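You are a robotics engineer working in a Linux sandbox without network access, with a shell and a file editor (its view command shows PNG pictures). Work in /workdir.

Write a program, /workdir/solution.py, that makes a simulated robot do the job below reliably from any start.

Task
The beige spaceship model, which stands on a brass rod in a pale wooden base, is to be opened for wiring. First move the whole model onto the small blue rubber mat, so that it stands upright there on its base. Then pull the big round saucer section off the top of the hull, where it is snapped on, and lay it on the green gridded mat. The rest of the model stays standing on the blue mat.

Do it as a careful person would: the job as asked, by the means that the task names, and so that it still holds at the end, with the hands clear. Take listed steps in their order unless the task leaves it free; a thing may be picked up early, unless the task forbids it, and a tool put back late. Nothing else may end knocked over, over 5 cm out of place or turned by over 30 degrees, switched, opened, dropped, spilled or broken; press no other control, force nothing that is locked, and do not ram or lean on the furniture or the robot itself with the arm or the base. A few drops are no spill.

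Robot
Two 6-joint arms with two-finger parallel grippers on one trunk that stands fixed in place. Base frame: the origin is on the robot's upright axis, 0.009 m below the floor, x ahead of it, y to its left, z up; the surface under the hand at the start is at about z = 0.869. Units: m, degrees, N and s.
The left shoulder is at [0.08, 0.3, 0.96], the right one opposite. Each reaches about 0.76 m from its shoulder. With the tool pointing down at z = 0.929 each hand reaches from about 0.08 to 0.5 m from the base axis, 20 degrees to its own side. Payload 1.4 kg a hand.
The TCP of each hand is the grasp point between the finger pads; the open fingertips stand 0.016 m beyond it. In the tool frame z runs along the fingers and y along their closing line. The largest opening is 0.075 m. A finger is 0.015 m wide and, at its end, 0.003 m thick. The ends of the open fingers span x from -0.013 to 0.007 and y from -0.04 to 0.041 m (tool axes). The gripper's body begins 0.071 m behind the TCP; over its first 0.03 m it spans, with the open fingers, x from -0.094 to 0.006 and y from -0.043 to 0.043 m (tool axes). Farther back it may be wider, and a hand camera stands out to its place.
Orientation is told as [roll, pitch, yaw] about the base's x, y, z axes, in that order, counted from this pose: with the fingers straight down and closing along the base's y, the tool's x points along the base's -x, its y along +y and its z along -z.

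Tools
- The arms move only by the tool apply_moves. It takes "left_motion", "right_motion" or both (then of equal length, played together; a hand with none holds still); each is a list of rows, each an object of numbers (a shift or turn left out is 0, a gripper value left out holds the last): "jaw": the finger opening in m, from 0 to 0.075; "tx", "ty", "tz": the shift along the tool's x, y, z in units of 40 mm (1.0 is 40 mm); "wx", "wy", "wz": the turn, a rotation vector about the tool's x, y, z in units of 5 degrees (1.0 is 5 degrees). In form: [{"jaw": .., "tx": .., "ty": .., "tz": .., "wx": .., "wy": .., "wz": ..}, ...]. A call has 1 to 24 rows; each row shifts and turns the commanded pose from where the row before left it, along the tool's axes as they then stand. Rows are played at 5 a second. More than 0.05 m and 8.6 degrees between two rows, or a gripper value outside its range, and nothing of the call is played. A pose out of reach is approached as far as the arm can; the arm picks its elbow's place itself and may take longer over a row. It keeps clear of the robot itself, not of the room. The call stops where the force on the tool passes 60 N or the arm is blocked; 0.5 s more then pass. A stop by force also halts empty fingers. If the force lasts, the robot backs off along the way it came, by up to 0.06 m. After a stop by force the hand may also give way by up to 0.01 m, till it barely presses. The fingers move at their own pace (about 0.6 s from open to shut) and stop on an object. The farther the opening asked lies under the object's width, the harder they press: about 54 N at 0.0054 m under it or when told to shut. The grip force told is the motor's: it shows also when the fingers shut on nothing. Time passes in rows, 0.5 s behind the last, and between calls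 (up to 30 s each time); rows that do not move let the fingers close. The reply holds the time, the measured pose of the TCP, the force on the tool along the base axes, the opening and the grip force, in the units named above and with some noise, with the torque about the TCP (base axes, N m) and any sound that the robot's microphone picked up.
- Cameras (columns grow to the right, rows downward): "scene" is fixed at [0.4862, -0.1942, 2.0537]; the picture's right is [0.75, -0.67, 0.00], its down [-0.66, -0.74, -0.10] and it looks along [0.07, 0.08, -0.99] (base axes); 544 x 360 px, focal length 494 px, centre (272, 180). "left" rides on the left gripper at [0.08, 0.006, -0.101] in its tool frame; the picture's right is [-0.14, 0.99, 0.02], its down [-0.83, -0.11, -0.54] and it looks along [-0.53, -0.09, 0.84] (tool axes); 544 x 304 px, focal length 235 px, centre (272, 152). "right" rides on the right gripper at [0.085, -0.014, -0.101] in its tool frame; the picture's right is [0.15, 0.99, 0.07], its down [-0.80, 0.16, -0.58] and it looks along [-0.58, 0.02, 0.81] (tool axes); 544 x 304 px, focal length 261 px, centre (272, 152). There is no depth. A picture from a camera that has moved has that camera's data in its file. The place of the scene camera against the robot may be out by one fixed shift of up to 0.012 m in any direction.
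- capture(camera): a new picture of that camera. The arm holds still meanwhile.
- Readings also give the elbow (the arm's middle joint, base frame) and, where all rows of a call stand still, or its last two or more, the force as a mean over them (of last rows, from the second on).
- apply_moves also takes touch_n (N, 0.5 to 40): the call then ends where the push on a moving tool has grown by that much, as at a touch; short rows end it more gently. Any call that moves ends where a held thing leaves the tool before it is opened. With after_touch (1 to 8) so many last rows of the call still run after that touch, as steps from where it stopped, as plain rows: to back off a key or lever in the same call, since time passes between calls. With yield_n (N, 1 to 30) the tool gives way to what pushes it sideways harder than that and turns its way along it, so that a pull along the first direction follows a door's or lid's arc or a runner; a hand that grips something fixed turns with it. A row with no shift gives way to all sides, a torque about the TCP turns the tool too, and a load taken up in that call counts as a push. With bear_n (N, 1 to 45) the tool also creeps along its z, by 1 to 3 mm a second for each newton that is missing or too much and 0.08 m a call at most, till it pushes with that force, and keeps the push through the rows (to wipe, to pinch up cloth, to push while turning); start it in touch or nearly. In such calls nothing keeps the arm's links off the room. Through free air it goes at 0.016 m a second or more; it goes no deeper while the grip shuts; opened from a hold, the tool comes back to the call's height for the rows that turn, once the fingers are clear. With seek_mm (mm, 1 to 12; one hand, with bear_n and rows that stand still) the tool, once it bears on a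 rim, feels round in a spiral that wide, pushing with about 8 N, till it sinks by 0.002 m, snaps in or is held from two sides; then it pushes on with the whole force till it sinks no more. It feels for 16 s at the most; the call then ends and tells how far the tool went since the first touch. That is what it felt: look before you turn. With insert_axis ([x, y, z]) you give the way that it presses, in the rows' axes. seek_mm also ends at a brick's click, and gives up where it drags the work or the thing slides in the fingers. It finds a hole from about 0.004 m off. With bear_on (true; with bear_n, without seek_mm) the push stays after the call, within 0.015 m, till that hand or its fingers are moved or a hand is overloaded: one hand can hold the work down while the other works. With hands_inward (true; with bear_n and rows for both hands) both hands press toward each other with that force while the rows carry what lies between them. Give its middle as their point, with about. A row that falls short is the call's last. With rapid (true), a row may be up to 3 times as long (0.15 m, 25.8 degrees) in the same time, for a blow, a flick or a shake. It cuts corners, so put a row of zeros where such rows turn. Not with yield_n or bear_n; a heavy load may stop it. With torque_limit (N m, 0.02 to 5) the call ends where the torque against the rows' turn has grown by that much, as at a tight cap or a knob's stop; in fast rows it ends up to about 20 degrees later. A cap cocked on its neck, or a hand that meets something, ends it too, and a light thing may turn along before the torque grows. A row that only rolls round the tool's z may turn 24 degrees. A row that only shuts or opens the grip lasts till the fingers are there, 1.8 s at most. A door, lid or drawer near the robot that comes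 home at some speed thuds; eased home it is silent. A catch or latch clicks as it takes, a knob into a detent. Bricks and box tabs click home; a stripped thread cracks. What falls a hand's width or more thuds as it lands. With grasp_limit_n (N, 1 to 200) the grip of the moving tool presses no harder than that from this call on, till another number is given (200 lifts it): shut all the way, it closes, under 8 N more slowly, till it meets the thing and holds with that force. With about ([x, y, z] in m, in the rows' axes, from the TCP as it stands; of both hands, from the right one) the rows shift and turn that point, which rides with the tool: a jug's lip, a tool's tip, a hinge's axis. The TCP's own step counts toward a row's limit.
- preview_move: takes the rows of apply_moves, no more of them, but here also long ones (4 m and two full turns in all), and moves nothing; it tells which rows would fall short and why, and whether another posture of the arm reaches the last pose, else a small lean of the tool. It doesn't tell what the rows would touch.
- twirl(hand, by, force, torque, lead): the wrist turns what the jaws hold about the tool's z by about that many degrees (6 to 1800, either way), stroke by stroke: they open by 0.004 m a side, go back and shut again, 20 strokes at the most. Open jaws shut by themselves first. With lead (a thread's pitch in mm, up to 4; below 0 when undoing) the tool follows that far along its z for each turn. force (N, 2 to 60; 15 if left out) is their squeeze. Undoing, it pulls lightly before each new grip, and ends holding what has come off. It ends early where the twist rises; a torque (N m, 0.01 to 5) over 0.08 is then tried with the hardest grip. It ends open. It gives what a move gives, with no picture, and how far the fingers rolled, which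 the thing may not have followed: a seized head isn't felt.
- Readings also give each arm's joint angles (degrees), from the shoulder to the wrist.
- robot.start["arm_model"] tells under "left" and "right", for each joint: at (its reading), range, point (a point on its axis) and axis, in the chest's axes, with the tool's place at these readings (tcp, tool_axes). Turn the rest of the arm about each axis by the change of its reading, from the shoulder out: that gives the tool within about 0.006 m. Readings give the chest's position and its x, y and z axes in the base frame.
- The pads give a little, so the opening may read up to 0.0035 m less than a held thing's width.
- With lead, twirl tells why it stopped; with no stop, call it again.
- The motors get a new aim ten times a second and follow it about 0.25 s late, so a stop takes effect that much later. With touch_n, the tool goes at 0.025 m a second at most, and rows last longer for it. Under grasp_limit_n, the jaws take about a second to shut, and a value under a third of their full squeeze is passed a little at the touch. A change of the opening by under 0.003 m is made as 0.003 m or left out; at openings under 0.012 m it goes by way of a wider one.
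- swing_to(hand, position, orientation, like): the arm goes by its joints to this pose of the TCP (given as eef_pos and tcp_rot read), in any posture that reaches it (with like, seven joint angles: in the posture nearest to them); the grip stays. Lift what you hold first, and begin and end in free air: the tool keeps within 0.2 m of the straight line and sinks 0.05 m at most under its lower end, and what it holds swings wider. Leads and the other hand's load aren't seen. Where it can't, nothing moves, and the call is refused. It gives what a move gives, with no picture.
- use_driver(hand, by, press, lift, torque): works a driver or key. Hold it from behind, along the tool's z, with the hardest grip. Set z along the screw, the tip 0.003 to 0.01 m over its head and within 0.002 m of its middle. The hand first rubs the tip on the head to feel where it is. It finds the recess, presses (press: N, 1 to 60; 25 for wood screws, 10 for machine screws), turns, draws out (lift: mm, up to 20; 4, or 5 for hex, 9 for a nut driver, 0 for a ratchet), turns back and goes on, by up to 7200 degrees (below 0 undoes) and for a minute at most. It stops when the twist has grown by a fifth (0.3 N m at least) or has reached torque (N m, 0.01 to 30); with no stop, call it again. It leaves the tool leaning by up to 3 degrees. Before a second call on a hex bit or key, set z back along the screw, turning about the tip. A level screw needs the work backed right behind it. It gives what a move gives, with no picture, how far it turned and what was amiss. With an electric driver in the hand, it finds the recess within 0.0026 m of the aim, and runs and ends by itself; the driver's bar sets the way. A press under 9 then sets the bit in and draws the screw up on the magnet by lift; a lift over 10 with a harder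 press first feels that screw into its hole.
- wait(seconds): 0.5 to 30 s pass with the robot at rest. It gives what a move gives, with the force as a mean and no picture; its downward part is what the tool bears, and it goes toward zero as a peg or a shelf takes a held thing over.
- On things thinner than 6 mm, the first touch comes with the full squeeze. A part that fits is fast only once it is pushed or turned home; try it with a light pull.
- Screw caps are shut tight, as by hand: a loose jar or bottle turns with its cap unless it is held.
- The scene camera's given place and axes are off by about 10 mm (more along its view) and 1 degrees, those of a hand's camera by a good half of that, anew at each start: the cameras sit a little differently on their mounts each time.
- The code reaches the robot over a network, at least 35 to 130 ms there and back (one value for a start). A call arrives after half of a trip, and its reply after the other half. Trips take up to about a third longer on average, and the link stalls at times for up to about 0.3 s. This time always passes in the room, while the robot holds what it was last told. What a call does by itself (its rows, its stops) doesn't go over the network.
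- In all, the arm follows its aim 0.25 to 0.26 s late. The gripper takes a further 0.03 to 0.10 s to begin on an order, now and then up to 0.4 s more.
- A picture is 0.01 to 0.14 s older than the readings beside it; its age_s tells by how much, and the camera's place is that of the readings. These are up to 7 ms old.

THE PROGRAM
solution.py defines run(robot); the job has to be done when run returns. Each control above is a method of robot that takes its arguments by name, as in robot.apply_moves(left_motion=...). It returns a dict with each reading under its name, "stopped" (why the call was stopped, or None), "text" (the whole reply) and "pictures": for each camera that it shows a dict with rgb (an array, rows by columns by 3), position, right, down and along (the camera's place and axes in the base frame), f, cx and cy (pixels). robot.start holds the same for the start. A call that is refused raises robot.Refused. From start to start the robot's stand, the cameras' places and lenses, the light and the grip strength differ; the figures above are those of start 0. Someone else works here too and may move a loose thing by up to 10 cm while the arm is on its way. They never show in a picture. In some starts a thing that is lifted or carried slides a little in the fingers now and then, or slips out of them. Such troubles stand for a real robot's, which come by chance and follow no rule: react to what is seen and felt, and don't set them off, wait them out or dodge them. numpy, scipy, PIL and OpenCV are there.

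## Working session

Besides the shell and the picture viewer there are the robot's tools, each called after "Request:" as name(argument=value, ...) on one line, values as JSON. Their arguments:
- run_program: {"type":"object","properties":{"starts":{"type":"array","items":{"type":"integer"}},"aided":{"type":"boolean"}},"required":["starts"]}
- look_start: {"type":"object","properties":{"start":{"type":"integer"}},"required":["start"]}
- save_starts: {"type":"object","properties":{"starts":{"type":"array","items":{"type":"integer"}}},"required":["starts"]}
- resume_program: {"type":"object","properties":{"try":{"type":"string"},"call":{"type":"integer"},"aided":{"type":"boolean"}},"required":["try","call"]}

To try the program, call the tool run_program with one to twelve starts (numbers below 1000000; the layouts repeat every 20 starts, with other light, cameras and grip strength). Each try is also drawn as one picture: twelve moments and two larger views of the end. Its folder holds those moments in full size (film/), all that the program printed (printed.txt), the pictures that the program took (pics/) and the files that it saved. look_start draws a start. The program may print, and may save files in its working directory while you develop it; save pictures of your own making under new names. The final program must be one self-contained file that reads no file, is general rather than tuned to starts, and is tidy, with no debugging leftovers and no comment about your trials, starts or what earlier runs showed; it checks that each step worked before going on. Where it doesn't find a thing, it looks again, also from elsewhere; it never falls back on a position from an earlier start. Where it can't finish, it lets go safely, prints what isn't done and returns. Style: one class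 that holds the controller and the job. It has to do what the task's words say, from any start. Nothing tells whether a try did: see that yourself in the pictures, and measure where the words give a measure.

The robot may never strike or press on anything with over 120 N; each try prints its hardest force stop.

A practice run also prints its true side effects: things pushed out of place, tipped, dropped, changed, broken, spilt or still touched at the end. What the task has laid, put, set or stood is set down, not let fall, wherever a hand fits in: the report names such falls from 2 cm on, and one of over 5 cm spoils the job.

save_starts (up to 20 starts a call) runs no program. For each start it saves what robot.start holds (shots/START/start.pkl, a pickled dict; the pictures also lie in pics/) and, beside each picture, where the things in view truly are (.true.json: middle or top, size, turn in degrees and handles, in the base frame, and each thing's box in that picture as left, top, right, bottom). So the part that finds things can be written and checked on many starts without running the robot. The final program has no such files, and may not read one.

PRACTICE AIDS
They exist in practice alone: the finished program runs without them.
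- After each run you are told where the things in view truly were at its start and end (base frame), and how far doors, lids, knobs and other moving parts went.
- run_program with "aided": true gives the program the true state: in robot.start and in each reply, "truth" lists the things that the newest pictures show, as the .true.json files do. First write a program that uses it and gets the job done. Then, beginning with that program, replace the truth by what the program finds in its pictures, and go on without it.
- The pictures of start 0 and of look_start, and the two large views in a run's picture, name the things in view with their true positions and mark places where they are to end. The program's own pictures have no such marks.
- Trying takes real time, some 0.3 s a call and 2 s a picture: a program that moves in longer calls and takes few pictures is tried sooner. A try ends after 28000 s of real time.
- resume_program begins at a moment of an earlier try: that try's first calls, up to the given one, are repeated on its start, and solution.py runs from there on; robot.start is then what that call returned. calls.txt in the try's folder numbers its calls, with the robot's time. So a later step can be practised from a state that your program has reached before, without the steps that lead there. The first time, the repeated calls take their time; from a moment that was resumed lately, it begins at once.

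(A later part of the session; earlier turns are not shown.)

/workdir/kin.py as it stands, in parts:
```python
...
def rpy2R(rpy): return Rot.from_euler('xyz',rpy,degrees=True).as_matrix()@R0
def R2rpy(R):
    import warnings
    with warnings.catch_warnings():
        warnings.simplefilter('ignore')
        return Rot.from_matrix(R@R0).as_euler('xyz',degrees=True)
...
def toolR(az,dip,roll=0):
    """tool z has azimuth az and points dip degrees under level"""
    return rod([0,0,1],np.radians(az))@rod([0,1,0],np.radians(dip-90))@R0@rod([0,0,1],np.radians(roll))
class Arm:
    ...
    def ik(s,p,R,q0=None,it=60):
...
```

```bash
cd /workdir; cat kin.py > solution.py; cat >> solution.py <<'EOF'
def run(robot):
    np.set_printoptions(precision=4,suppress=True)
    s=robot.start
    print([ (t['name']) for t in s['truth']] if isinstance(s['truth'],list) else s['truth'])
    A={h:Arm(s['arm_model'][h],np.array(s['chest position'])) for h in ['left','right']}
    r=robot.apply_moves(left_motion=[{'tz':-1}]*4,right_motion=[{'tz':-1}]*4)
    print(r['text'],list(r.keys()),list(r['pictures']))
    r=robot.apply_moves(left_motion=[{'tz':0}]*2,right_motion=[{'tz':0}]*2)
    print(r['text'])
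    def sw(h,p,az,dip,roll):
        R=toolR(az,dip,roll)
        q,e=A[h].ik(np.array(p),R)
        try:
            r=robot.swing_to(hand=h,position=list(map(float,p)),orientation=[float(x) for x in R2rpy(R)],like=[float(x) for x in np.insert(q,2,0)])
        except robot.Refused as ex:
            print('refused',ex); return
        print(h,p,az,dip,roll,q,e,R2rpy(R))
        print('  ',r['time'],r['stopped'],r[h+'_eef_pos'],r[h+'_tcp_rot'],r[h+'_joint angles'],r[h+'_ft_force'])
        r=robot.capture(camera=h)
        return r
    r=sw('right',[0.5,-0.2,1.1],20,5,0)
    print(r['text'],list(r.keys()))
    sw('left',[0.5,0.2,1.1],-45,10,0)
    sw('right',[0.5,-0.2,1.12],20,35,0)
    sw('right',[0.58,-0.16,1.04],20,30,0)
    sw('right',[0.5,-0.2,1.25],0,35,0)
    sw('right',[0.54,-0.24,1.23],-35,0,90)
    sw('right',[0.54,-0.24,1.23],35,0,-90)
    sw('right',[0.62,-0.45,1.23],60,35,0)
    sw('left',[0.5,0.12,1.1],-40,35,0)
    sw('left',[0.62,0.2,1.08],-65,35,0)
    sw('left',[0.5,0.05,1.2],-30,35,0)
    r=robot.capture(camera='scene')
    print(r['truth'])
EOF
```

```text
(no output)
```

Request:
run_program(starts=[0], aided=true)

```text
start 0: the program ran to its end; ended at 13 s after 21 calls; force stops 0; side effects: none; picture: runs/003_start0/film.png
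truly, at the start (base frame, m): spaceship model middle [0.744, -0.099, 1.041], turned -90.0 degrees; soldering mat top [0.525, 0.029, 0.872], turned -84.0 degrees; green work mat middle [0.452, -0.34, 0.87], turned -90.0 degrees; soft dusting brush middle [0.6, 0.474, 0.873], turned -38.0 degrees; silicone soldering mat middle [0.525, 0.029, 0.871], turned -90.0 degrees; wiring note middle [0.72, -0.333, 0.869], its own corners [[0.619, -0.269, 0.869], [0.621, -0.399, 0.869], [0.821, -0.397, 0.869], [0.819, -0.267, 0.869]], 100% lying open; black lead middle [0.691, -0.485, 0.872]; red lead middle [0.693, -0.496, 0.872]
truly, at the end (base frame, m): spaceship model middle [0.744, -0.099, 1.041], turned -90.0 degrees; soldering mat top [0.525, 0.029, 0.872], turned -84.0 degrees; saucer section middle [0.75, -0.267, 1.233], turned -90.0 degrees; silicone soldering mat middle [0.525, 0.029, 0.871], turned -90.0 degrees; fine enamelled wire middle [0.718, -0.114, 1.046]; strip of masking tape middle [0.752, 0.014, 1.212], turned -90.0 degrees; green work mat middle [0.452, -0.34, 0.87], turned -90.0 degrees; wiring note middle [0.72, -0.333, 0.869], its own corners [[0.619, -0.269, 0.869], [0.621, -0.399, 0.869], [0.821, -0.397, 0.869], [0.819, -0.267, 0.869]], 100% lying open; soft dusting brush middle [0.6, 0.474, 0.873], turned -38.0 degrees; grey paint lid middle [0.887, 0.194, 0.913], turned -79.0 degrees; grey paint pot middle [0.887, 0.194, 0.892], turned -79.0 degrees; soldering iron middle [0.873, -0.491, 1.017], turned -92.0 degrees
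truly, parts that move: fine current knob turns from 0 (shut) to 300 (open) degrees: 0 at the start, 0 to 0 on the way, 0 at the end; voltage knob turns from 0 (shut) to 300 (open) degrees: 0 at the start, 0 to 0 on the way, 0 at the end; current knob turns from 0 (shut) to 300 (open) degrees: 150 at the start, 150 to 150 on the way, 150 at the end; power button slides from 0 (shut) to 4 (open) mm: -0 at the start, -0 to -0 on the way, -0 at the end; fine voltage knob turns from 0 (shut) to 300 (open) degrees: 0 at the start, 0 to 0 on the way, 0 at the end
5.1064 -89.9913] 4.010752142296808e-06 [-90.  -0. 125.]
   11.3 None [0.5428, -0.2389, 1.2299] [-89.9, -0.1, 124.9] [0.3, -5.4, 0.0, 107.5, -11.9, 55.4, -90.0] [3.9, 0.9, 1.3]
refused it found no way there; nothing moved
left [0.5, 0.12, 1.1] -40 35 0 [ 17.04    10.1169  80.712   36.4028  71.3688 -13.6516] 2.099754898089959e-05 [  0. -55. -40.]
   12.7 None [0.4978, 0.1202, 1.1008] [-0.7, -55.6, -39.4] [16.9, 9.3, 0.0, 82.0, 35.4, 71.0, -13.2] [-5.9, 1.7, -4.1]
refused it found no way there; nothing moved
refused it found no way there; nothing moved
[{'name': 'spaceship model', 'centre': [0.744, -0.099, 1.041], 'size': [0.326, 0.237, 0.345], 'yaw': -90.0, 'tilt': 0, 'foot_top_z': [0.869, 1.214]}, {'name': 'soldering mat', 'top': [0.525, 0.029, 0.872], 'size': [0.174, 0.092], 'yaw': -84.0}, {'name': 'saucer section', 'centre': [0.75, -0.267, 1.233], 'size': [0.224, 0.224, 0.061], 'yaw': -90.0, 'tilt': 0, 'foot_top_z': [1.203, 1.264]}, {'name': 'silicone soldering mat', 'centre': [0.525, 0.029, 0.871], 'size': [0.195, 0.113, 0.005], 'yaw': -90.0, 'tilt': 0, 'foot_top_z': [0.869, 0.873]}, {'name': 'fine enamelled wire', 'centre': [0.718, -0.114, 1.046], 'corners': [[0.738, -0.041, 1.047], [0.717, -0.038, 0.998], [0.708,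 -0.186, 1.064], [0.721, -0.182, 1.167]], 'top_z': 1.167}, {'name': 'strip of masking tape', 'centre': [0.752, 0.014, 1.212], 'size': [0.056, 0.024, 0.001], 'yaw': -90.0, 'tilt': 0, 'foot_top_z': [1.211, 1.212]}, {'name': 'green work mat', 'centre': [0.452, -0.34, 0.87], 'size': [0.308, 0.226, 0.003], 'yaw': -90.0, 'tilt': 0, 'foot_top_z': [0.869, 0.872]}, {'name': 'wiring note', 'centre': [0.72, -0.333, 0.869], 'corners': [[0.821, -0.397, 0.869], [0.819, -0.267, 0.869], [0.619, -0.269, 0.869], [0.621, -0.399, 0.869]], 'top_z': 0.869, 'own_corners': [[0.619, -0.269, 0.869], [0.621, -0.399, 0.869], [0.821, -0.397, 0.869], [0.819, -0.267, 0.869]], 'lies_open': 1.0}, {'name': 'soft dusting brush', 'centre': [0.6, 0.474, 0.873], 'size': [0.17, 0.008, 0.008], 'yaw': -38.0, 'tilt': 1, 'foot_top_z': [0.867, 0.878]}, {'name': 'grey paint lid', 'centre': [0.887, 0.194, 0.913], 'size': [0.043, 0.043, 0.012], 'yaw': -79.0, 'tilt': 0, 'foot_top_z': [0.907, 0.919]}, {'name': 'grey paint pot', 'centre': [0.887, 0.194, 0.892], 'size': [0.043, 0.043, 0.047], 'yaw': -79.0, 'tilt': 0, 'foot_top_z': [0.869, 0.916]}, {'name': 'soldering iron', 'centre': [0.873, -0.491, 1.017], 'size': [0.025, 0.025, 0.176], 'yaw': -92.0, 'tilt': 63, 'foot_top_z': [0.965, 1.069]}]
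```

```bash
cd /workdir; cut -c1-400 runs/003_start0/printed.txt | head -90; ls runs/003_start0 runs/003_start0/pics; cat runs/003_start0/calls.txt | cut -c1-150
```

```text
['spaceship model', 'soldering mat', 'green work mat', 'soft dusting brush', 'silicone soldering mat', 'wiring note', 'black lead', 'red lead']
time: 1.4
left_eef_pos: [0.3048, 0.298, 1.0336]
left_tcp_rot: [-0.4, -0.2, -0.6]
left_ft_force: [-6.2, 0.0, -4.3]
left_torque: [0.01, 0.06, 0.01]
left_grip_width: 0.075
left_grasp_force: 0.1
left_joint angles: [0.2, 4.5, 0.0, 87.6, 87.6, 89.6, -0.3]
left_elbow: [0.101, 0.3, 1.223]
left hand out of reach, approached as far as the arm can: row 4 (row 4: joint 4 at its end (1 is at the shoulder); short by 0.01 m and 0.0 degrees)
right_eef_pos: [0.3067, -0.3025, 1.0333]
right_tcp_rot: [-0.3, -0.3, -0.1]
right_ft_force: [-4.3, 1.1, -3.6]
right_torque: [0.02, -0.05, -0.02]
right_grip_width: 0.075
right_grasp_force: 0.0
right_joint angles: [-0.3, 4.9, 0.0, 87.3, 87.6, 90.3, -0.2]
right_elbow: [0.1018, -0.2999, 1.2228]
right hand out of reach, approached as far as the arm can: row 4 (row 4: joint 4 at its end (1 is at the shoulder); short by 0.01 m and 0.0 degrees)
left joints allow a turn about the tool's z of: [120.0, -120.0]
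right joints allow a turn about the tool's z of: [120.0, -120.0]
chest position: [0.0001, 0.0001, 0.9599]
chest axes: [[1.0, 0.0, 0.0], [0.0, 1.0, 0.0], [0.0, 0.0, 1.0]] ['stopped', 'text', 'time', 'left_eef_pos', 'left_tcp_rot', 'left_ft_force', 'left_torque', 'left_grip_width', 'left_grasp_force', 'left_joint angles', 'left_elbow', 'left hand out of reach, approached as far as the arm can', 'right_eef_pos', 'right_tcp_rot', 'right_ft_force', 'right_torque', 'right_grip_width', 'right_grasp_force', '
time: 2.4
left_eef_pos: [0.3048, 0.2978, 1.034]
left_tcp_rot: [-0.4, -0.3, -0.6]
left_ft_force: [-3.4, -0.3, -2.2]
left_mean force: [-3.15, -0.26, -3.07]
left_torque: [0.0, -0.02, 0.03]
left_grip_width: 0.075
left_grasp_force: 0.1
left_joint angles: [0.3, 4.5, 0.0, 87.6, 87.7, 89.6, -0.3]
left_elbow: [0.101, 0.3, 1.223]
right_eef_pos: [0.3066, -0.3025, 1.0338]
right_tcp_rot: [-0.3, -0.3, -0.2]
right_ft_force: [-3.4, -0.4, -3.3]
right_mean force: [-3.46, 0.33, -3.13]
right_torque: [-0.01, -0.01, -0.03]
right_grip_width: 0.075
right_grasp_force: 0.0
right_joint angles: [-0.4, 4.8, 0.0, 87.2, 87.6, 90.3, -0.2]
right_elbow: [0.1018, -0.2999, 1.2228]
left joints allow a turn about the tool's z of: [120.0, -120.0]
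right joints allow a turn about the tool's z of: [120.0, -120.0]
chest position: [0.0001, 0.0001, 0.9599]
chest axes: [[1.0, 0.0, 0.0], [0.0, 1.0, 0.0], [0.0, 0.0, 1.0]]
right [0.5, -0.2, 1.1] 20 5 0 [  8.801  -10.6379 126.8904 -21.1612  78.845   -0.9828] 2.2840974235106177e-05 [  0. -85.  20.]
   3.8 None [0.5021, -0.2016, 1.0991] [4.1, -84.6, 15.4] [8.7, -10.2, 0.0, 126.4, -20.6, 79.2, -0.6] [5.0, 0.4, 2.8]
taken ['stopped', 'text', 'taken', 'truth', 'pictures']
left [0.5, 0.2, 1.1] -45 10 0 [ -1.7883  -2.6346 113.901   -6.8422  44.1338 -10.4646] 2.404058291533237e-06 [  0. -80. -45.]
   5.3 None [0.5018, 0.1993, 1.0981] [-1.8, -79.4, -43.1] [-1.6, -2.1, 0.0, 113.2, -6.0, 44.5, -10.6] [3.7, -0.9, 0.2]
right [0.5, -0.2, 1.12] 20 35 0 [10.4577  4.106  83.2998 37.9641 82.1956 -5.4996] 7.029189931596513e-06 [ -0. -55.  20.]
   6.7 None [0.4994, -0.2006, 1.1195] [0.5, -55.3, 19.6] [10.2, 3.7, 0.0, 84.0, 37.4, 81.8, -5.4] [-4.8, -1.2, -5.0]
right [0.58, -0.16, 1.04] 20 30 0 [13.6167 17.8776 88.7865 13.4819 84.4752 -3.1941] 2.137438725251301e-05 [  0. -60.  20.]
   7.7 None [0.5799, -0.1617, 1.0401] [0.0, -59.8, 20.1] [13.4, 17.9, 0.0, 88.5, 13.9, 84.2, -3.4] [-1.7, -1.0, -1.0]
refused it found no way there; nothing moved
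right [0.54, -0.24, 1.23] -35 0 90 [ 20.5067  -1.3455 103.7164 -12.3906 145.5036  89.992 ] 3.0618084420425664e-05 [  90.   -0. -125.]
   9.3 None [0.5424, -0.2405, 1.2284] [89.9, -0.7, -125.0] [20.3, -0.8, 0.0, 103.4, -12.4, 145.4, 89.4] [5.6, 0.2, 2.6]
right [0.54, -0.24, 1.23] 35 0 -90 [  0.1027  -6.0201 108.0899 -12.0786  55.1064 -89.9913] 4.010752142296808e-06 [-90.  -0. 125.]
   11.3 None [0.5428, -0.2389, 1.2299] [-89.9, -0.1, 124.9] [0.3, -5.4, 0.0, 107.5, -11.9, 55.4, -90.0] [3.9, 0.9, 1.3]
refused it found no way there; nothing moved
left [0.5, 0.12, 1.1] -40 35 0 [ 17.04    10.1169  80.712   36.4028  71.3688 -13.6516] 2.099754898089959e-05 [  0. -55. -40.]
   12.7 None [0.4978, 0.1202, 1.1008] [-0.7, -55.6, -39.4] [16.9, 9.3, 0.0, 82.0, 35.4, 71.0, -13.2] [-5.9, 1.7, -4.1]
refused it found no way there; nothing moved
refused it found no way there; nothing moved
[{'name': 'spaceship model', 'centre': [0.744, -0.099, 1.041], 'size': [0.326, 0.237, 0.345], 'yaw': -90.0, 'tilt': 0, 'foot_top_z': [0.869, 1.214]}, {'name': 'soldering mat', 'top': [0.525, 0.029, 0.872], 'size': [0.174, 0.092], 'yaw': -84.0}, {'name': 'saucer section', 'centre': [0.75, -0.267, 1.233], 'size': [0.224, 0.224, 0.061], 'yaw': -90.0, 'tilt': 0, 'foot_top_z': [1.203, 1.264]}, {'name':
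runs/003_start0:
calls.txt
film
film.png
pics
printed.txt
solution.py

runs/003_start0/pics:
000_left.json
000_left.png
000_right.json
000_right.png
000_scene.json
000_scene.png
004_right.json
004_right.png
007_left.json
007_left.png
009_right.json
009_right.png
011_right.json
011_right.png
014_right.json
014_right.png
017_right.json
017_right.png
020_left.json
020_left.png
023_scene.json
023_scene.png
1 1.4 s apply_moves
2 2.4 s apply_moves
3 3.8 s swing_to
4 3.9 s capture
5 5.3 s swing_to
6 5.4 s capture
7 6.7 s swing_to
8 6.8 s capture
9 7.7 s swing_to
10 7.8 s capture
11 9.3 s swing_to
12 9.4 s capture
13 11.3 s swing_to
14 11.4 s capture
15 12.7 s swing_to
16 12.8 s capture
17 13.1 s capture
```

View /workdir/runs/003_start0/film.png

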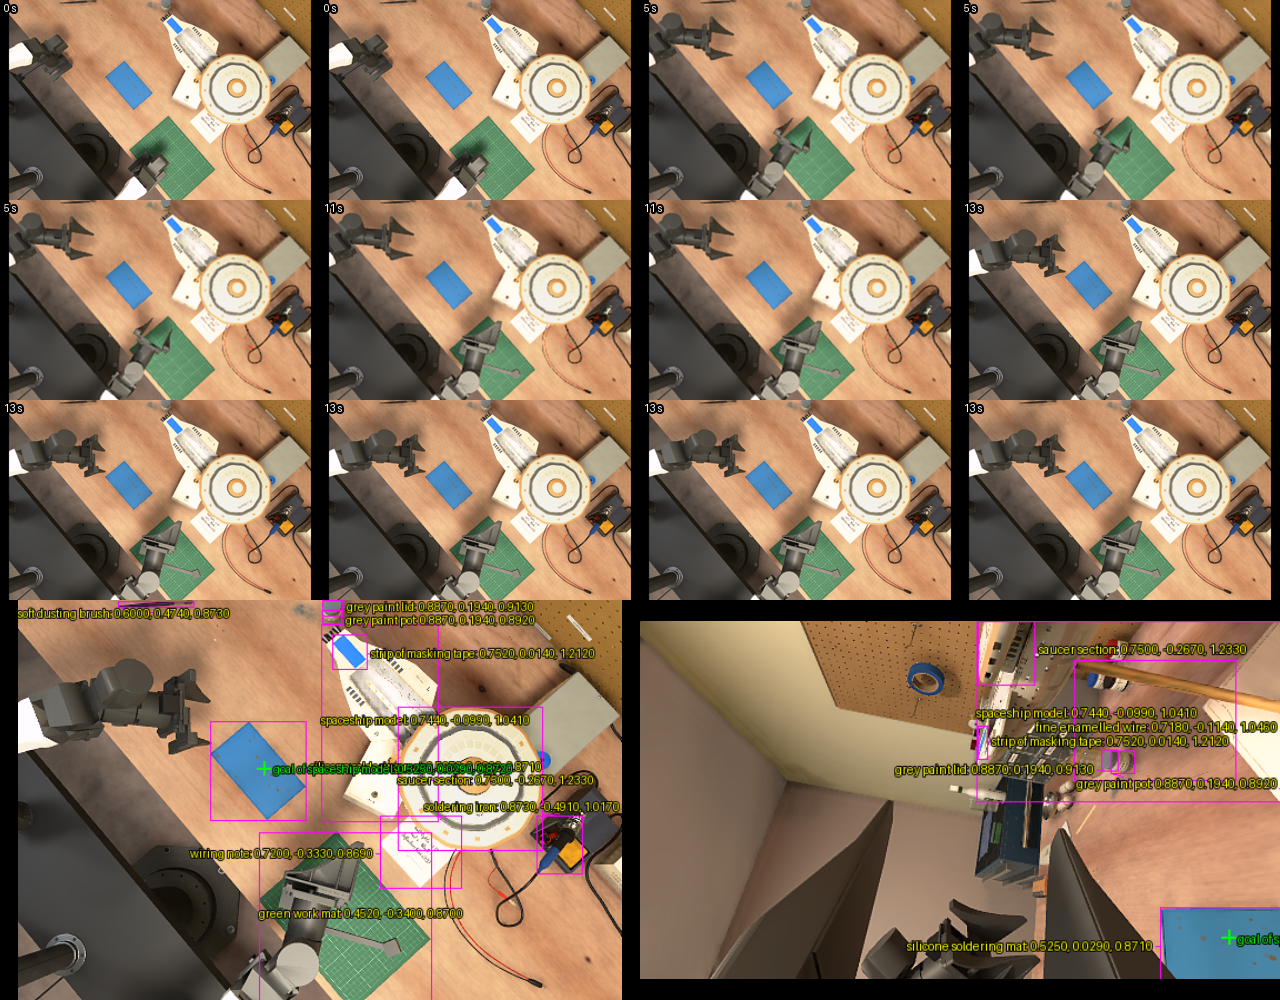

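```bash
cd /workdir; cat > mont.py <<'EOF'
import sys,cv2,numpy as np
# mont.py out cols scale rot files...
out,cols,sc,rot=sys.argv[1],int(sys.argv[2]),float(sys.argv[3]),int(sys.argv[4])
ims=[]
for f in sys.argv[5:]:
    im=cv2.imread(f)
    if rot and ('left' in f.split('/')[-1] or 'right' in f.split('/')[-1]): im=im[::-1,::-1].copy()
    im=cv2.resize(im,None,fx=sc,fy=sc,interpolation=cv2.INTER_CUBIC if sc>1 else cv2.INTER_AREA)
    cv2.putText(im,f.split('/')[-1][:-4],(4,14),0,0.45,(0,255,255),1)
    ims.append(im)
H=max(i.shape[0] for i in ims);W=max(i.shape[1] for i in ims)
ims=[cv2.copyMakeBorder(i,0,H-i.shape[0],0,W-i.shape[1],0) for i in ims]
while len(ims)%cols: ims.append(ims[0]*0)
cv2.imwrite(out,np.vstack([np.hstack(ims[k:k+cols]) for k in range(0,len(ims),cols)]))
EOF
P=runs/003_start0/pics; python3 mont.py v/m.png 2 1.6 1 $P/004_right.png $P/007_left.png $P/009_right.png $P/011_right.png $P/014_right.png $P/020_left.png
```

```text
(no output)
```

View /workdir/v/m.png

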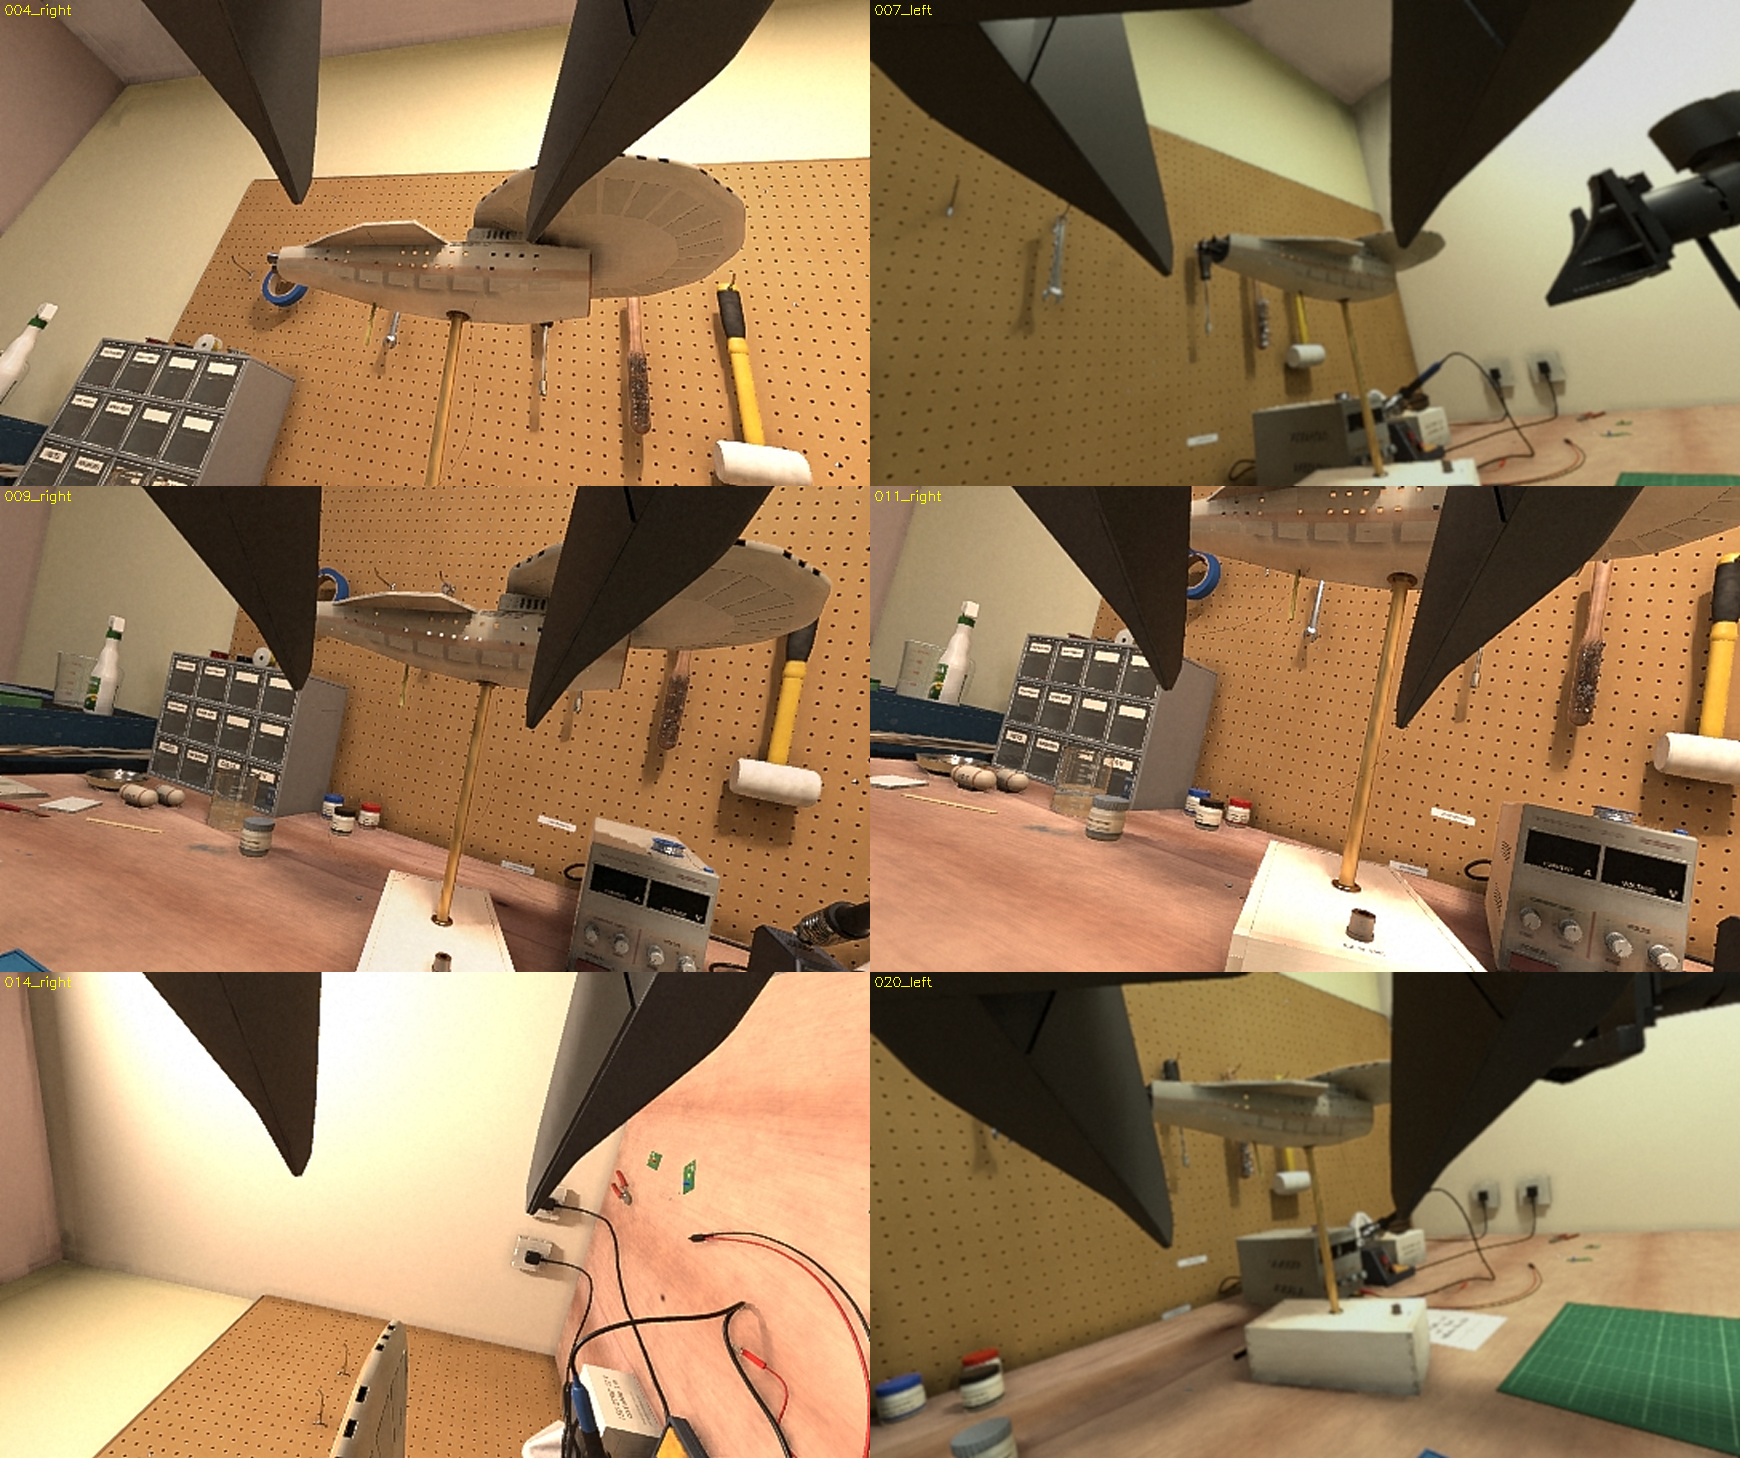

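```bash
cd /workdir; python3 -c "
import pickle,numpy as np,cv2,os
def crop(i,b,s):
    st=pickle.load(open(f'/workdir/shots/{i}/start.pkl','rb'))
    im=st['pictures']['scene']['rgb'][b[1]:b[3],b[0]:b[2],::-1]
    return cv2.resize(im,None,fx=s,fy=s,interpolation=cv2.INTER_CUBIC)
cv2.imwrite('/workdir/v/z.png',crop(0,(160,10,490,360),4))
"
```

```text
(no output)
```

View /workdir/v/z.png

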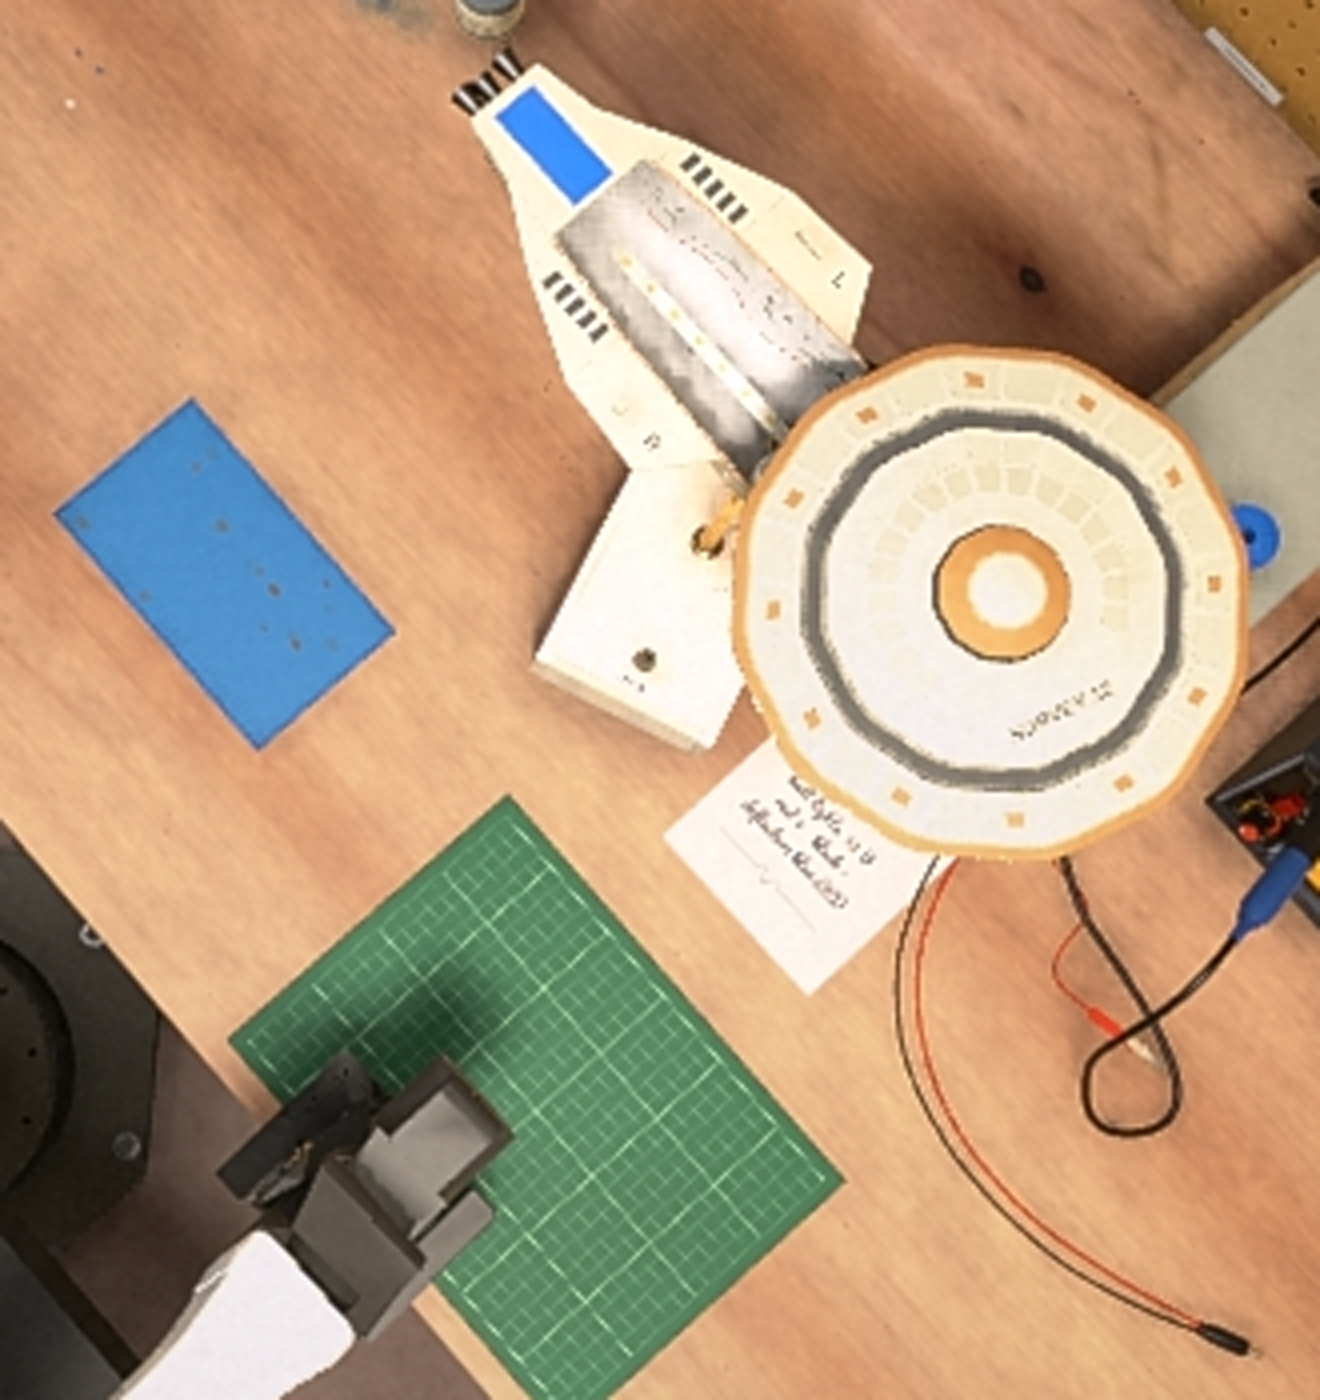

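```bash
cd /workdir; cat > ba.py <<'EOF'
import json,pickle,numpy as np
from scipy.optimize import least_squares
from scipy.spatial.transform import Rotation as Rot
np.set_printoptions(precision=4,suppress=True)
def z(o,s,x0=0): return lambda p:((p[0]-x0+.5)/s+o[0],(p[1]+.5)/s+o[1])
def h(x0,y0): return lambda p:(544-(p[0]-x0+.5)/1.6,304-(p[1]-y0+.5)/1.6)
V=[('shots/11/pics/000_scene.json',11,z((60,90),3),dict(A=(243,678),B=(390,750),Bb=(400,806),Ab=(260,733),foot=(406,594),t1=(485,456),t2=(522,436),t3=(598,502),t4=(559,527),wpf=(264,387),wpr=(302,435),wmf=(495,273),wmr=(545,319),dome=(232,122))),
('shots/17/pics/000_scene.json',17,z((70,70),3,690),dict(A=(867,605),B=(973,686),C=(1193,523),Cb=(1196,589),Bb=(984,755),Ab=(879,671),foot=(1031,565),t1=(1033,388),t2=(1073,379),t3=(1111,440),t4=(1070,451),wpf=(869,313),wpr=(890,360),wmf=(1107,250),wmr=(1130,293),dome=(912,98))),
('shots/15/pics/000_scene.json',15,z((130,110),4.5,1290),dict(A=(1432,634),B=(1534,722),C=(1801,571),Cb=(1803,650),Bb=(1541,802),Ab=(1441,713),foot=(1615,603),knob=(1714,541),D=(1694,497),t1=(1612,369),t2=(1657,364),t3=(1679,421),t4=(1631,428),wpf=(1455,293),wpr=(1474,340),wmf=(1706,243),dome=(1518,78))),
('shots/0/pics/000_scene.json',0,z((160,10),4),dict(C=(534,658),D=(708,747),foot=(707,542),knob=(646,659),t3=(495,117),t4=(536,86),t1=(613,172),t2=(576,205),wpf=(873,267),wpr=(792,187),wmf=(632,470),wmr=(566,381),dome=(1007,590),m1=(192,397),m2=(396,632),m3=(259,752),m4=(52,514),g1=(509,795),g2=(846,1181),g3=(229,1040),n1=(663,837),n2=(808,995))),
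('runs/003_start0/pics/009_right.json',0,h(0,486),dict(foot=(442,920),top=(486,684),B=(391,871),A=(487,891),wmf=(417,591))),
('runs/003_start0/pics/011_right.json',0,h(870,486),dict(foot=(1346,886),top=(1402,578),B=(1270,841),A=(1404,868),C=(1232,930),knob=(1361,913))),
('runs/003_start0/pics/004_right.json',0,h(0,0),dict(top=(458,316),wmf=(415,221),wmr=(348,227))),
('runs/003_start0/pics/020_left.json',0,h(870,972),dict(foot=(1334,1311),top=(1309,1147),B=(1245,1322),C=(1416,1331),D=(1425,1299),A=(1286,1298),Bb=(1251,1381),Cb=(1420,1394),knob=(1397,1305),g1=(1569,1303),g3=(1497,1390))),
]
V[-1][3]['g2']=V[-1][3].pop('g1');V[-1][3]['g1']=V[-1][3].pop('g3')
names=sorted({k for v in V for k in v[3]})
def pose(i):
    t=[o for o in json.load(open(f'shots/{i}/pics/000_scene.true.json'))['things'] if o['name']=='spaceship model'][0]
    return np.array([*t['centre'][:2],t['foot_top_z'][0]]),Rot.from_euler('z',t['yaw'],degrees=True).as_matrix()
C=[json.load(open(v[0])) for v in V];PO=[pose(v[1]) for v in V]
def res(x):
    X=dict(zip(names,x[:3*len(names)].reshape(-1,3)));c=x[3*len(names):].reshape(-1,6);r=[]
    for v,cam,d,(o,R) in zip(V,C,c,PO):
        M=Rot.from_rotvec(d[3:]).as_matrix()@np.array([cam['right'],cam['down'],cam['along']]).T
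        for k,p in v[3].items():
            q=M.T@(o+R@X[k]-cam['position']-d[:3]);u=v[2](p)
            r+=[(cam['f']*q[0]/q[2]+cam['cx']-u[0])/.5,(cam['f']*q[1]/q[2]+cam['cy']-u[1])/.5]
        r+=list(d[:3]/0.008)+list(d[3:]/np.radians(0.7 if 'scene' in v[0] else 2.5))
    o,R=PO[3];W=lambda k:o+R@X[k]
    r+=list((W('dome')-[0.75,-0.267,1.264])/0.0007)
    r+=list((sum(W(f't{i}') for i in (1,2,3,4))/4-[0.752,0.014,1.212])/0.0007)
    r+=list((W('n1')-[0.619,-0.269,0.869])/0.0007)+list((W('n2')-[0.621,-0.399,0.869])/0.0007)
    r+=list((sum(W(f'm{i}') for i in (1,2,3,4))/4-[0.525,0.029,0.872])/0.0007)
    for k in ['Ab','Bb','Cb']: r.append(X[k][2]/0.0005)
    for k in ['m1','m2','m3','m4','g1','g2','g3']: r.append((X[k][2]-0.003)/0.0005)
    return np.array(r)
x0=np.r_[np.tile([0,0,0.15],len(names)),np.zeros(6*len(V))]
s=least_squares(res,x0);s=least_squares(res,s.x,loss='soft_l1')
X=dict(zip(names,s.x[:3*len(names)].reshape(-1,3)))
f=X['foot']*[1,1,0]
print('foot',X['foot'])
for k in names: print(k,X[k]-f)
for v,d in zip(V,s.x[3*len(names):].reshape(-1,6)): print(v[0],d[:3]*1000,np.degrees(d[3:]))
print(np.abs(s.fun).max(),np.sqrt((s.fun**2).mean()))
for a,b in ['AB','BC','CD','DA',('m1','m2'),('m2','m3'),('m3','m4'),('m4','m1'),('g1','g2'),('g1','g3')]:
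    d=X[b]-X[a];print(a,b,np.linalg.norm(d),np.degrees(np.arctan2(d[1],d[0])))
EOF
python3 ba.py
```

```text
foot [0.0565 0.0026 0.0678]
A [0.0176 0.1147 0.0649]
Ab [0.0154 0.1166 0.    ]
B [-0.0903  0.072   0.0713]
Bb [-0.0895  0.0732 -0.0001]
C [-0.0144 -0.122   0.0704]
Cb [-0.0148 -0.121   0.0002]
D [ 0.0889 -0.0801  0.0683]
dome [0.1114 0.0035 0.3949]
foot [0.     0.     0.0678]
g1 [ 0.0326 -0.1811  0.0028]
g2 [ 0.3384 -0.1841  0.003 ]
g3 [ 0.0318 -0.4044  0.003 ]
knob [ 0.0267 -0.0765  0.0764]
m1 [-0.2816 -0.1646  0.003 ]
m2 [-0.0873 -0.1667  0.003 ]
m3 [-0.087  -0.2779  0.003 ]
m4 [-0.2824 -0.2774  0.003 ]
n1 [ 0.1137 -0.1276  0.    ]
n2 [ 0.2434 -0.1256 -0.    ]
t1 [-0.142   0.0167  0.3447]
t2 [-0.1419 -0.0057  0.3425]
t3 [-0.1975 -0.006   0.3428]
t4 [-0.197   0.0167  0.3434]
top [0.0064 0.0156 0.2863]
wmf [-0.0347 -0.0679  0.3432]
wmr [-0.0845 -0.0634  0.3435]
wpf [-0.0323  0.0761  0.3431]
wpr [-0.0808  0.0771  0.3432]
shots/11/pics/000_scene.json [ -3.1571   0.3948 -14.8039] [ 0.0891  0.1796 -0.0245]
shots/17/pics/000_scene.json [ -2.6515  -2.9062 -22.2577] [ 0.0386  0.1421 -0.3112]
shots/15/pics/000_scene.json [ 5.532  -0.0119 -3.6705] [-0.7326  0.0494 -0.3962]
shots/0/pics/000_scene.json [-6.2035 -8.043  20.8888] [-0.122  -1.0153  0.2803]
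runs/003_start0/pics/009_right.json [ 3.8581 -7.3499 -4.3029] [1.0184 0.6685 0.129 ]
runs/003_start0/pics/011_right.json [  8.9517  -0.5571 -13.1448] [ 0.878  -0.428   0.4034]
runs/003_start0/pics/004_right.json [-12.3069   2.0721  -3.8359] [ 2.2443  1.7137 -1.4595]
runs/003_start0/pics/020_left.json [ 15.5057 -14.0782   0.5464] [1.5588 0.1693 1.3907]
21.53622142935319 1.7942227378594326
A B 0.11621778222391566 -158.4147184130995
B C 0.20829100471357537 -68.63037312461488
C D 0.11147446816704612 22.084771908905797
D A 0.20741233863817493 110.09995829907315
m1 m2 0.19432820394697017 -0.6147357682203716
m2 m3 0.11122169880677732 -89.83069202973189
m3 m4 0.19541178206830814 179.83955738077628
m4 m1 0.11276154801547861 89.61111699781476
g1 g2 0.3058395850619154 -0.5708589567233902
g1 g3 0.22335080551446193 -90.18653965333858
```

```bash
cd /workdir; cat > exp.py <<'EOF'
class X:
    def __init__(s,robot):
        np.set_printoptions(precision=4,suppress=True,linewidth=200)
        s.robot=robot; s.r=robot.start
    def pose(s,h): return np.array(s.r[h+'_eef_pos']),rpy2R(s.r[h+'_tcp_rot'])
    def show(s,tag,*hs):
        for h in hs:
            p,R=s.pose(h);z=R[:,2]
            az=np.degrees(np.arctan2(z[1],z[0]));dip=-np.degrees(np.arcsin(z[2]))
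            roll=np.degrees(Rot.from_matrix(toolR(az,dip).T@R).as_rotvec()[2])
            print(f"{tag:8s} t={s.r['time']} {h[0]} {p} az{az:.1f} dip{dip:.1f} ro{roll:.1f} F{s.r.get(h+'_mean force',s.r[h+'_ft_force'])} T{s.r[h+'_torque']} w{s.r[h+'_grip_width']} g{s.r[h+'_grasp_force']} {s.r['stopped'] or ''}")
        for l in s.r['text'].split('\n'):
            if not l.startswith(('left_','right_','time','chest')) and 'joints allow' not in l: print('    >',l)
    def rows(s,h,p,R,n,jaw=None):
        p0,Ra=s.pose(h);w=Rot.from_matrix(Ra.T@R).as_rotvec()/n;out=[]
        for i in range(n):
            t=Ra.T@(p-p0)/n/0.04;Ra=Ra@Rot.from_rotvec(w).as_matrix()
            out.append(dict(zip(['tx','ty','tz','wx','wy','wz'],map(float,np.r_[t,np.degrees(w)/5]))))
            if jaw is not None: out[-1]['jaw']=jaw
        return out
    def go(s,h,p,R=None,v=0.02,tag='go',jaw=None,**k):
        p0,Ra=s.pose(h);p=np.array(p,float);R=Ra if R is None else R
        n=int(min(21,max(1,np.ceil(np.linalg.norm(p-p0)/v),np.ceil(np.degrees(Rot.from_matrix(Ra.T@R).magnitude())/5))))
        s.r=s.robot.apply_moves(**{h+'_motion':s.rows(h,p,R,n,jaw)+[{'tx':0}]*3},**k);s.show(tag,h)
    def by(s,h,d,**k): s.go(h,s.pose(h)[0]+d,**k)
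    def jaw(s,h,w,**k):
        s.r=s.robot.apply_moves(**{h+'_motion':[{'jaw':w}]+[{'tx':0}]*3},**k);s.show('jaw',h)
    def swing(s,h,p,R):
        s.r=s.robot.swing_to(hand=h,position=list(map(float,p)),orientation=[float(x) for x in R2rpy(R)]);s.show('swing',h)
    def cap(s,c):
        r=s.robot.capture(camera=c)
        for t in r.get('truth',[]):
            if t['name'] in('spaceship model','saucer section'): print('    T',t['name'][:6],t['centre'],t['yaw'],t['tilt'],t['foot_top_z'])
        return r
def u(az): return np.array([np.cos(np.radians(az)),np.sin(np.radians(az)),0])
EOF
cat kin.py exp.py > solution.py; cat >> solution.py <<'EOF'
def run(robot):
    x=X(robot)
    x.r=robot.apply_moves(left_motion=[{'tz':-1}]*3,right_motion=[{'tz':-1}]*3)
    g=np.array([0.7466,-0.1555,0.869+0.2]);R=toolR(2,0)
    x.swing('right',g-0.12*u(2),R)
    x.cap('right')
    x.go('right',g-0.05*u(2),R);x.cap('right')
    x.go('right',g+0.012*u(2),R,v=0.01);x.cap('right')
    x.jaw('right',0.0);x.cap('right');x.cap('scene')
    for i in range(6):
        x.by('right',[0,0,0.01],v=0.005)
    x.by('right',[0,0,0.0],v=0.005)
    x.by('right',[0,0,0.0],v=0.005)
    x.cap('right');x.cap('scene')
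EOF
```

```text
(no output)
```

Request:
run_program(starts=[0], aided=true)

```text
start 0: the program ran to its end; ended at 23 s after 20 calls; force stops 0; side effects: model is still touched; loop wire is still touched; picture: runs/004_start0/film.png
truly, at the start (base frame, m): spaceship model middle [0.744, -0.099, 1.041], turned -90.0 degrees; soldering mat top [0.525, 0.029, 0.872], turned -84.0 degrees; green work mat middle [0.452, -0.34, 0.87], turned -90.0 degrees; soft dusting brush middle [0.6, 0.474, 0.873], turned -38.0 degrees; silicone soldering mat middle [0.525, 0.029, 0.871], turned -90.0 degrees; wiring note middle [0.72, -0.333, 0.869], its own corners [[0.619, -0.269, 0.869], [0.621, -0.399, 0.869], [0.821, -0.397, 0.869], [0.819, -0.267, 0.869]], 100% lying open; black lead middle [0.691, -0.485, 0.872]; red lead middle [0.693, -0.496, 0.872]
truly, at the end (base frame, m): spaceship model middle [0.742, -0.098, 1.045], turned -90.0 degrees; soldering mat top [0.525, 0.029, 0.872], turned -84.0 degrees; fine enamelled wire middle [0.732, -0.092, 1.055]; fine yellow wire middle [0.752, -0.012, 1.122]; saucer section middle [0.756, -0.262, 1.24], turned -90.0 degrees; strip of masking tape middle [0.757, 0.018, 1.213], turned -90.0 degrees; wiring note middle [0.72, -0.333, 0.869], its own corners [[0.619, -0.269, 0.869], [0.621, -0.399, 0.869], [0.821, -0.397, 0.869], [0.819, -0.267, 0.869]], 100% lying open; solder spool middle [0.945, -0.35, 1.026], turned -90.0 degrees; bench power supply middle [1.012, -0.329, 0.944], turned -90.0 degrees; soldering iron middle [0.873, -0.491, 1.017], turned -92.0 degrees; silicone soldering mat middle [0.525, 0.029, 0.871], turned -90.0 degrees; red clip lead middle [0.783, -0.453, 0.87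]; soft dusting brush middle [0.6, 0.474, 0.873], turned -38.0 degrees; soldering iron cord middle [0.834, -0.489, 0.908]; black lead middle [0.691, -0.485, 0.872]; red rocker switch middle [0.898, -0.495, 0.928], turned to -12.0 degrees (shut -12.0, open 12.0)
truly, parts that move: red rocker switch turns from -12 (shut) to 12 (open) degrees: -12 at the start, -12 to -12 on the way, -12 at the end
swing    t=2.7 r [ 0.6263 -0.1592  1.0768] az2.1 dip-0.8 ro0.4 F[-4.0, -1.2, 0.6] T[0.06, -0.07, 0.06] w0.075 g0.0 
    T spaces [0.744, -0.099, 1.041] -90.0 0 [0.869, 1.214]
    T saucer [0.75, -0.267, 1.233] -90.0 0 [1.203, 1.264]
go       t=4.7 r [ 0.6931 -0.158   1.065 ] az1.9 dip0.3 ro0.1 F[-7.22, -1.56, -0.72] T[0.02, -0.03, -0.07] w0.075 g0.0 
    T spaces [0.744, -0.099, 1.041] -90.0 0 [0.869, 1.214]
    T saucer [0.75, -0.267, 1.233] -90.0 0 [1.203, 1.264]
go       t=7.4 r [ 0.7607 -0.1538  1.071 ] az1.9 dip-0.1 ro0.1 F[-9.54, -2.01, -1.19] T[0.02, -0.03, -0.06] w0.075 g0.1 
    T spaces [0.744, -0.099, 1.041] -90.0 0 [0.869, 1.214]
    T saucer [0.75, -0.267, 1.233] -90.0 0 [1.203, 1.264]
jaw      t=9.5 r [ 0.7616 -0.1565  1.0717] az1.5 dip-0.2 ro0.4 F[-5.59, -1.19, -0.15] T[0.13, 0.0, -0.12] w0.009 g53.3 
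    T spaces [0.744, -0.099, 1.041] -90.0 0 [0.869, 1.214]
    T saucer [0.751, -0.267, 1.233] -90.0 0 [1.203, 1.264]
    T spaces [0.744, -0.099, 1.041] -90.0 0 [0.869, 1.214]
    T saucer [0.751, -0.267, 1.233] -90.0 0 [1.203, 1.264]
go       t=11.5 r [ 0.762  -0.1568  1.0722] az1.4 dip0.5 ro0.3 F[-11.33, -2.63, -3.46] T[0.22, -0.44, 0.0] w0.009 g54.0 
go       t=13.3 r [ 0.7627 -0.1564  1.0729] az1.5 dip1.9 ro0.3 F[-7.65, -1.71, -3.4] T[0.29, -0.47, -0.06] w0.009 g54.0 
go       t=15.1 r [ 0.7624 -0.1553  1.0734] az1.5 dip3.0 ro0.2 F[-10.44, -2.73, -5.17] T[0.33, -0.46, -0.03] w0.009 g54.2 
go       t=16.9 r [ 0.7624 -0.1548  1.0741] az1.6 dip4.4 ro0.1 F[-10.96, -2.82, -6.18] T[0.3, -0.51, -0.1] w0.009 g54.1 
go       t=18.7 r [ 0.7615 -0.1553  1.0754] az1.7 dip5.6 ro-0.1 F[-10.77, -2.53, -6.48] T[0.33, -0.36, -0.05] w0.009 g53.7 
go       t=20.5 r [ 0.7591 -0.1547  1.0774] az1.8 dip7.1 ro-0.5 F[-11.98, -2.95, -7.82] T[0.27, -0.31, -0.06] w0.009 g54.0 
go       t=21.9 r [ 0.7591 -0.1547  1.0774] az1.8 dip7.1 ro-0.5 F[-9.99, -2.51, -7.34] T[0.29, -0.34, -0.03] w0.009 g54.4 
go       t=23.2 r [ 0.7591 -0.1547  1.0774] az1.8 dip7.1 ro-0.5 F[-9.56, -2.45, -7.03] T[0.26, -0.29, -0.03] w0.009 g53.5 
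    T spaces [0.742, -0.098, 1.045] -90.0 3 [0.864, 1.226]
    T saucer [0.756, -0.262, 1.24] -90.0 3 [1.203, 1.278]
    T spaces [0.742, -0.098, 1.045] -90.0 3 [0.864, 1.226]
    T saucer [0.756, -0.262, 1.24] -90.0 3 [1.203, 1.278]
```

```bash
cd /workdir; P=runs/004_start0/pics; ls $P | grep png | tr '\n' ' '; python3 mont.py v/m.png 3 1.1 1 $(ls $P/*.png | grep -v 000_ | grep right) $(ls $P/*scene.png | tail -1)
```

```text
000_left.png 000_right.png 000_scene.png 003_right.png 005_right.png 008_right.png 010_right.png 011_scene.png 022_right.png 023_scene.png 
```

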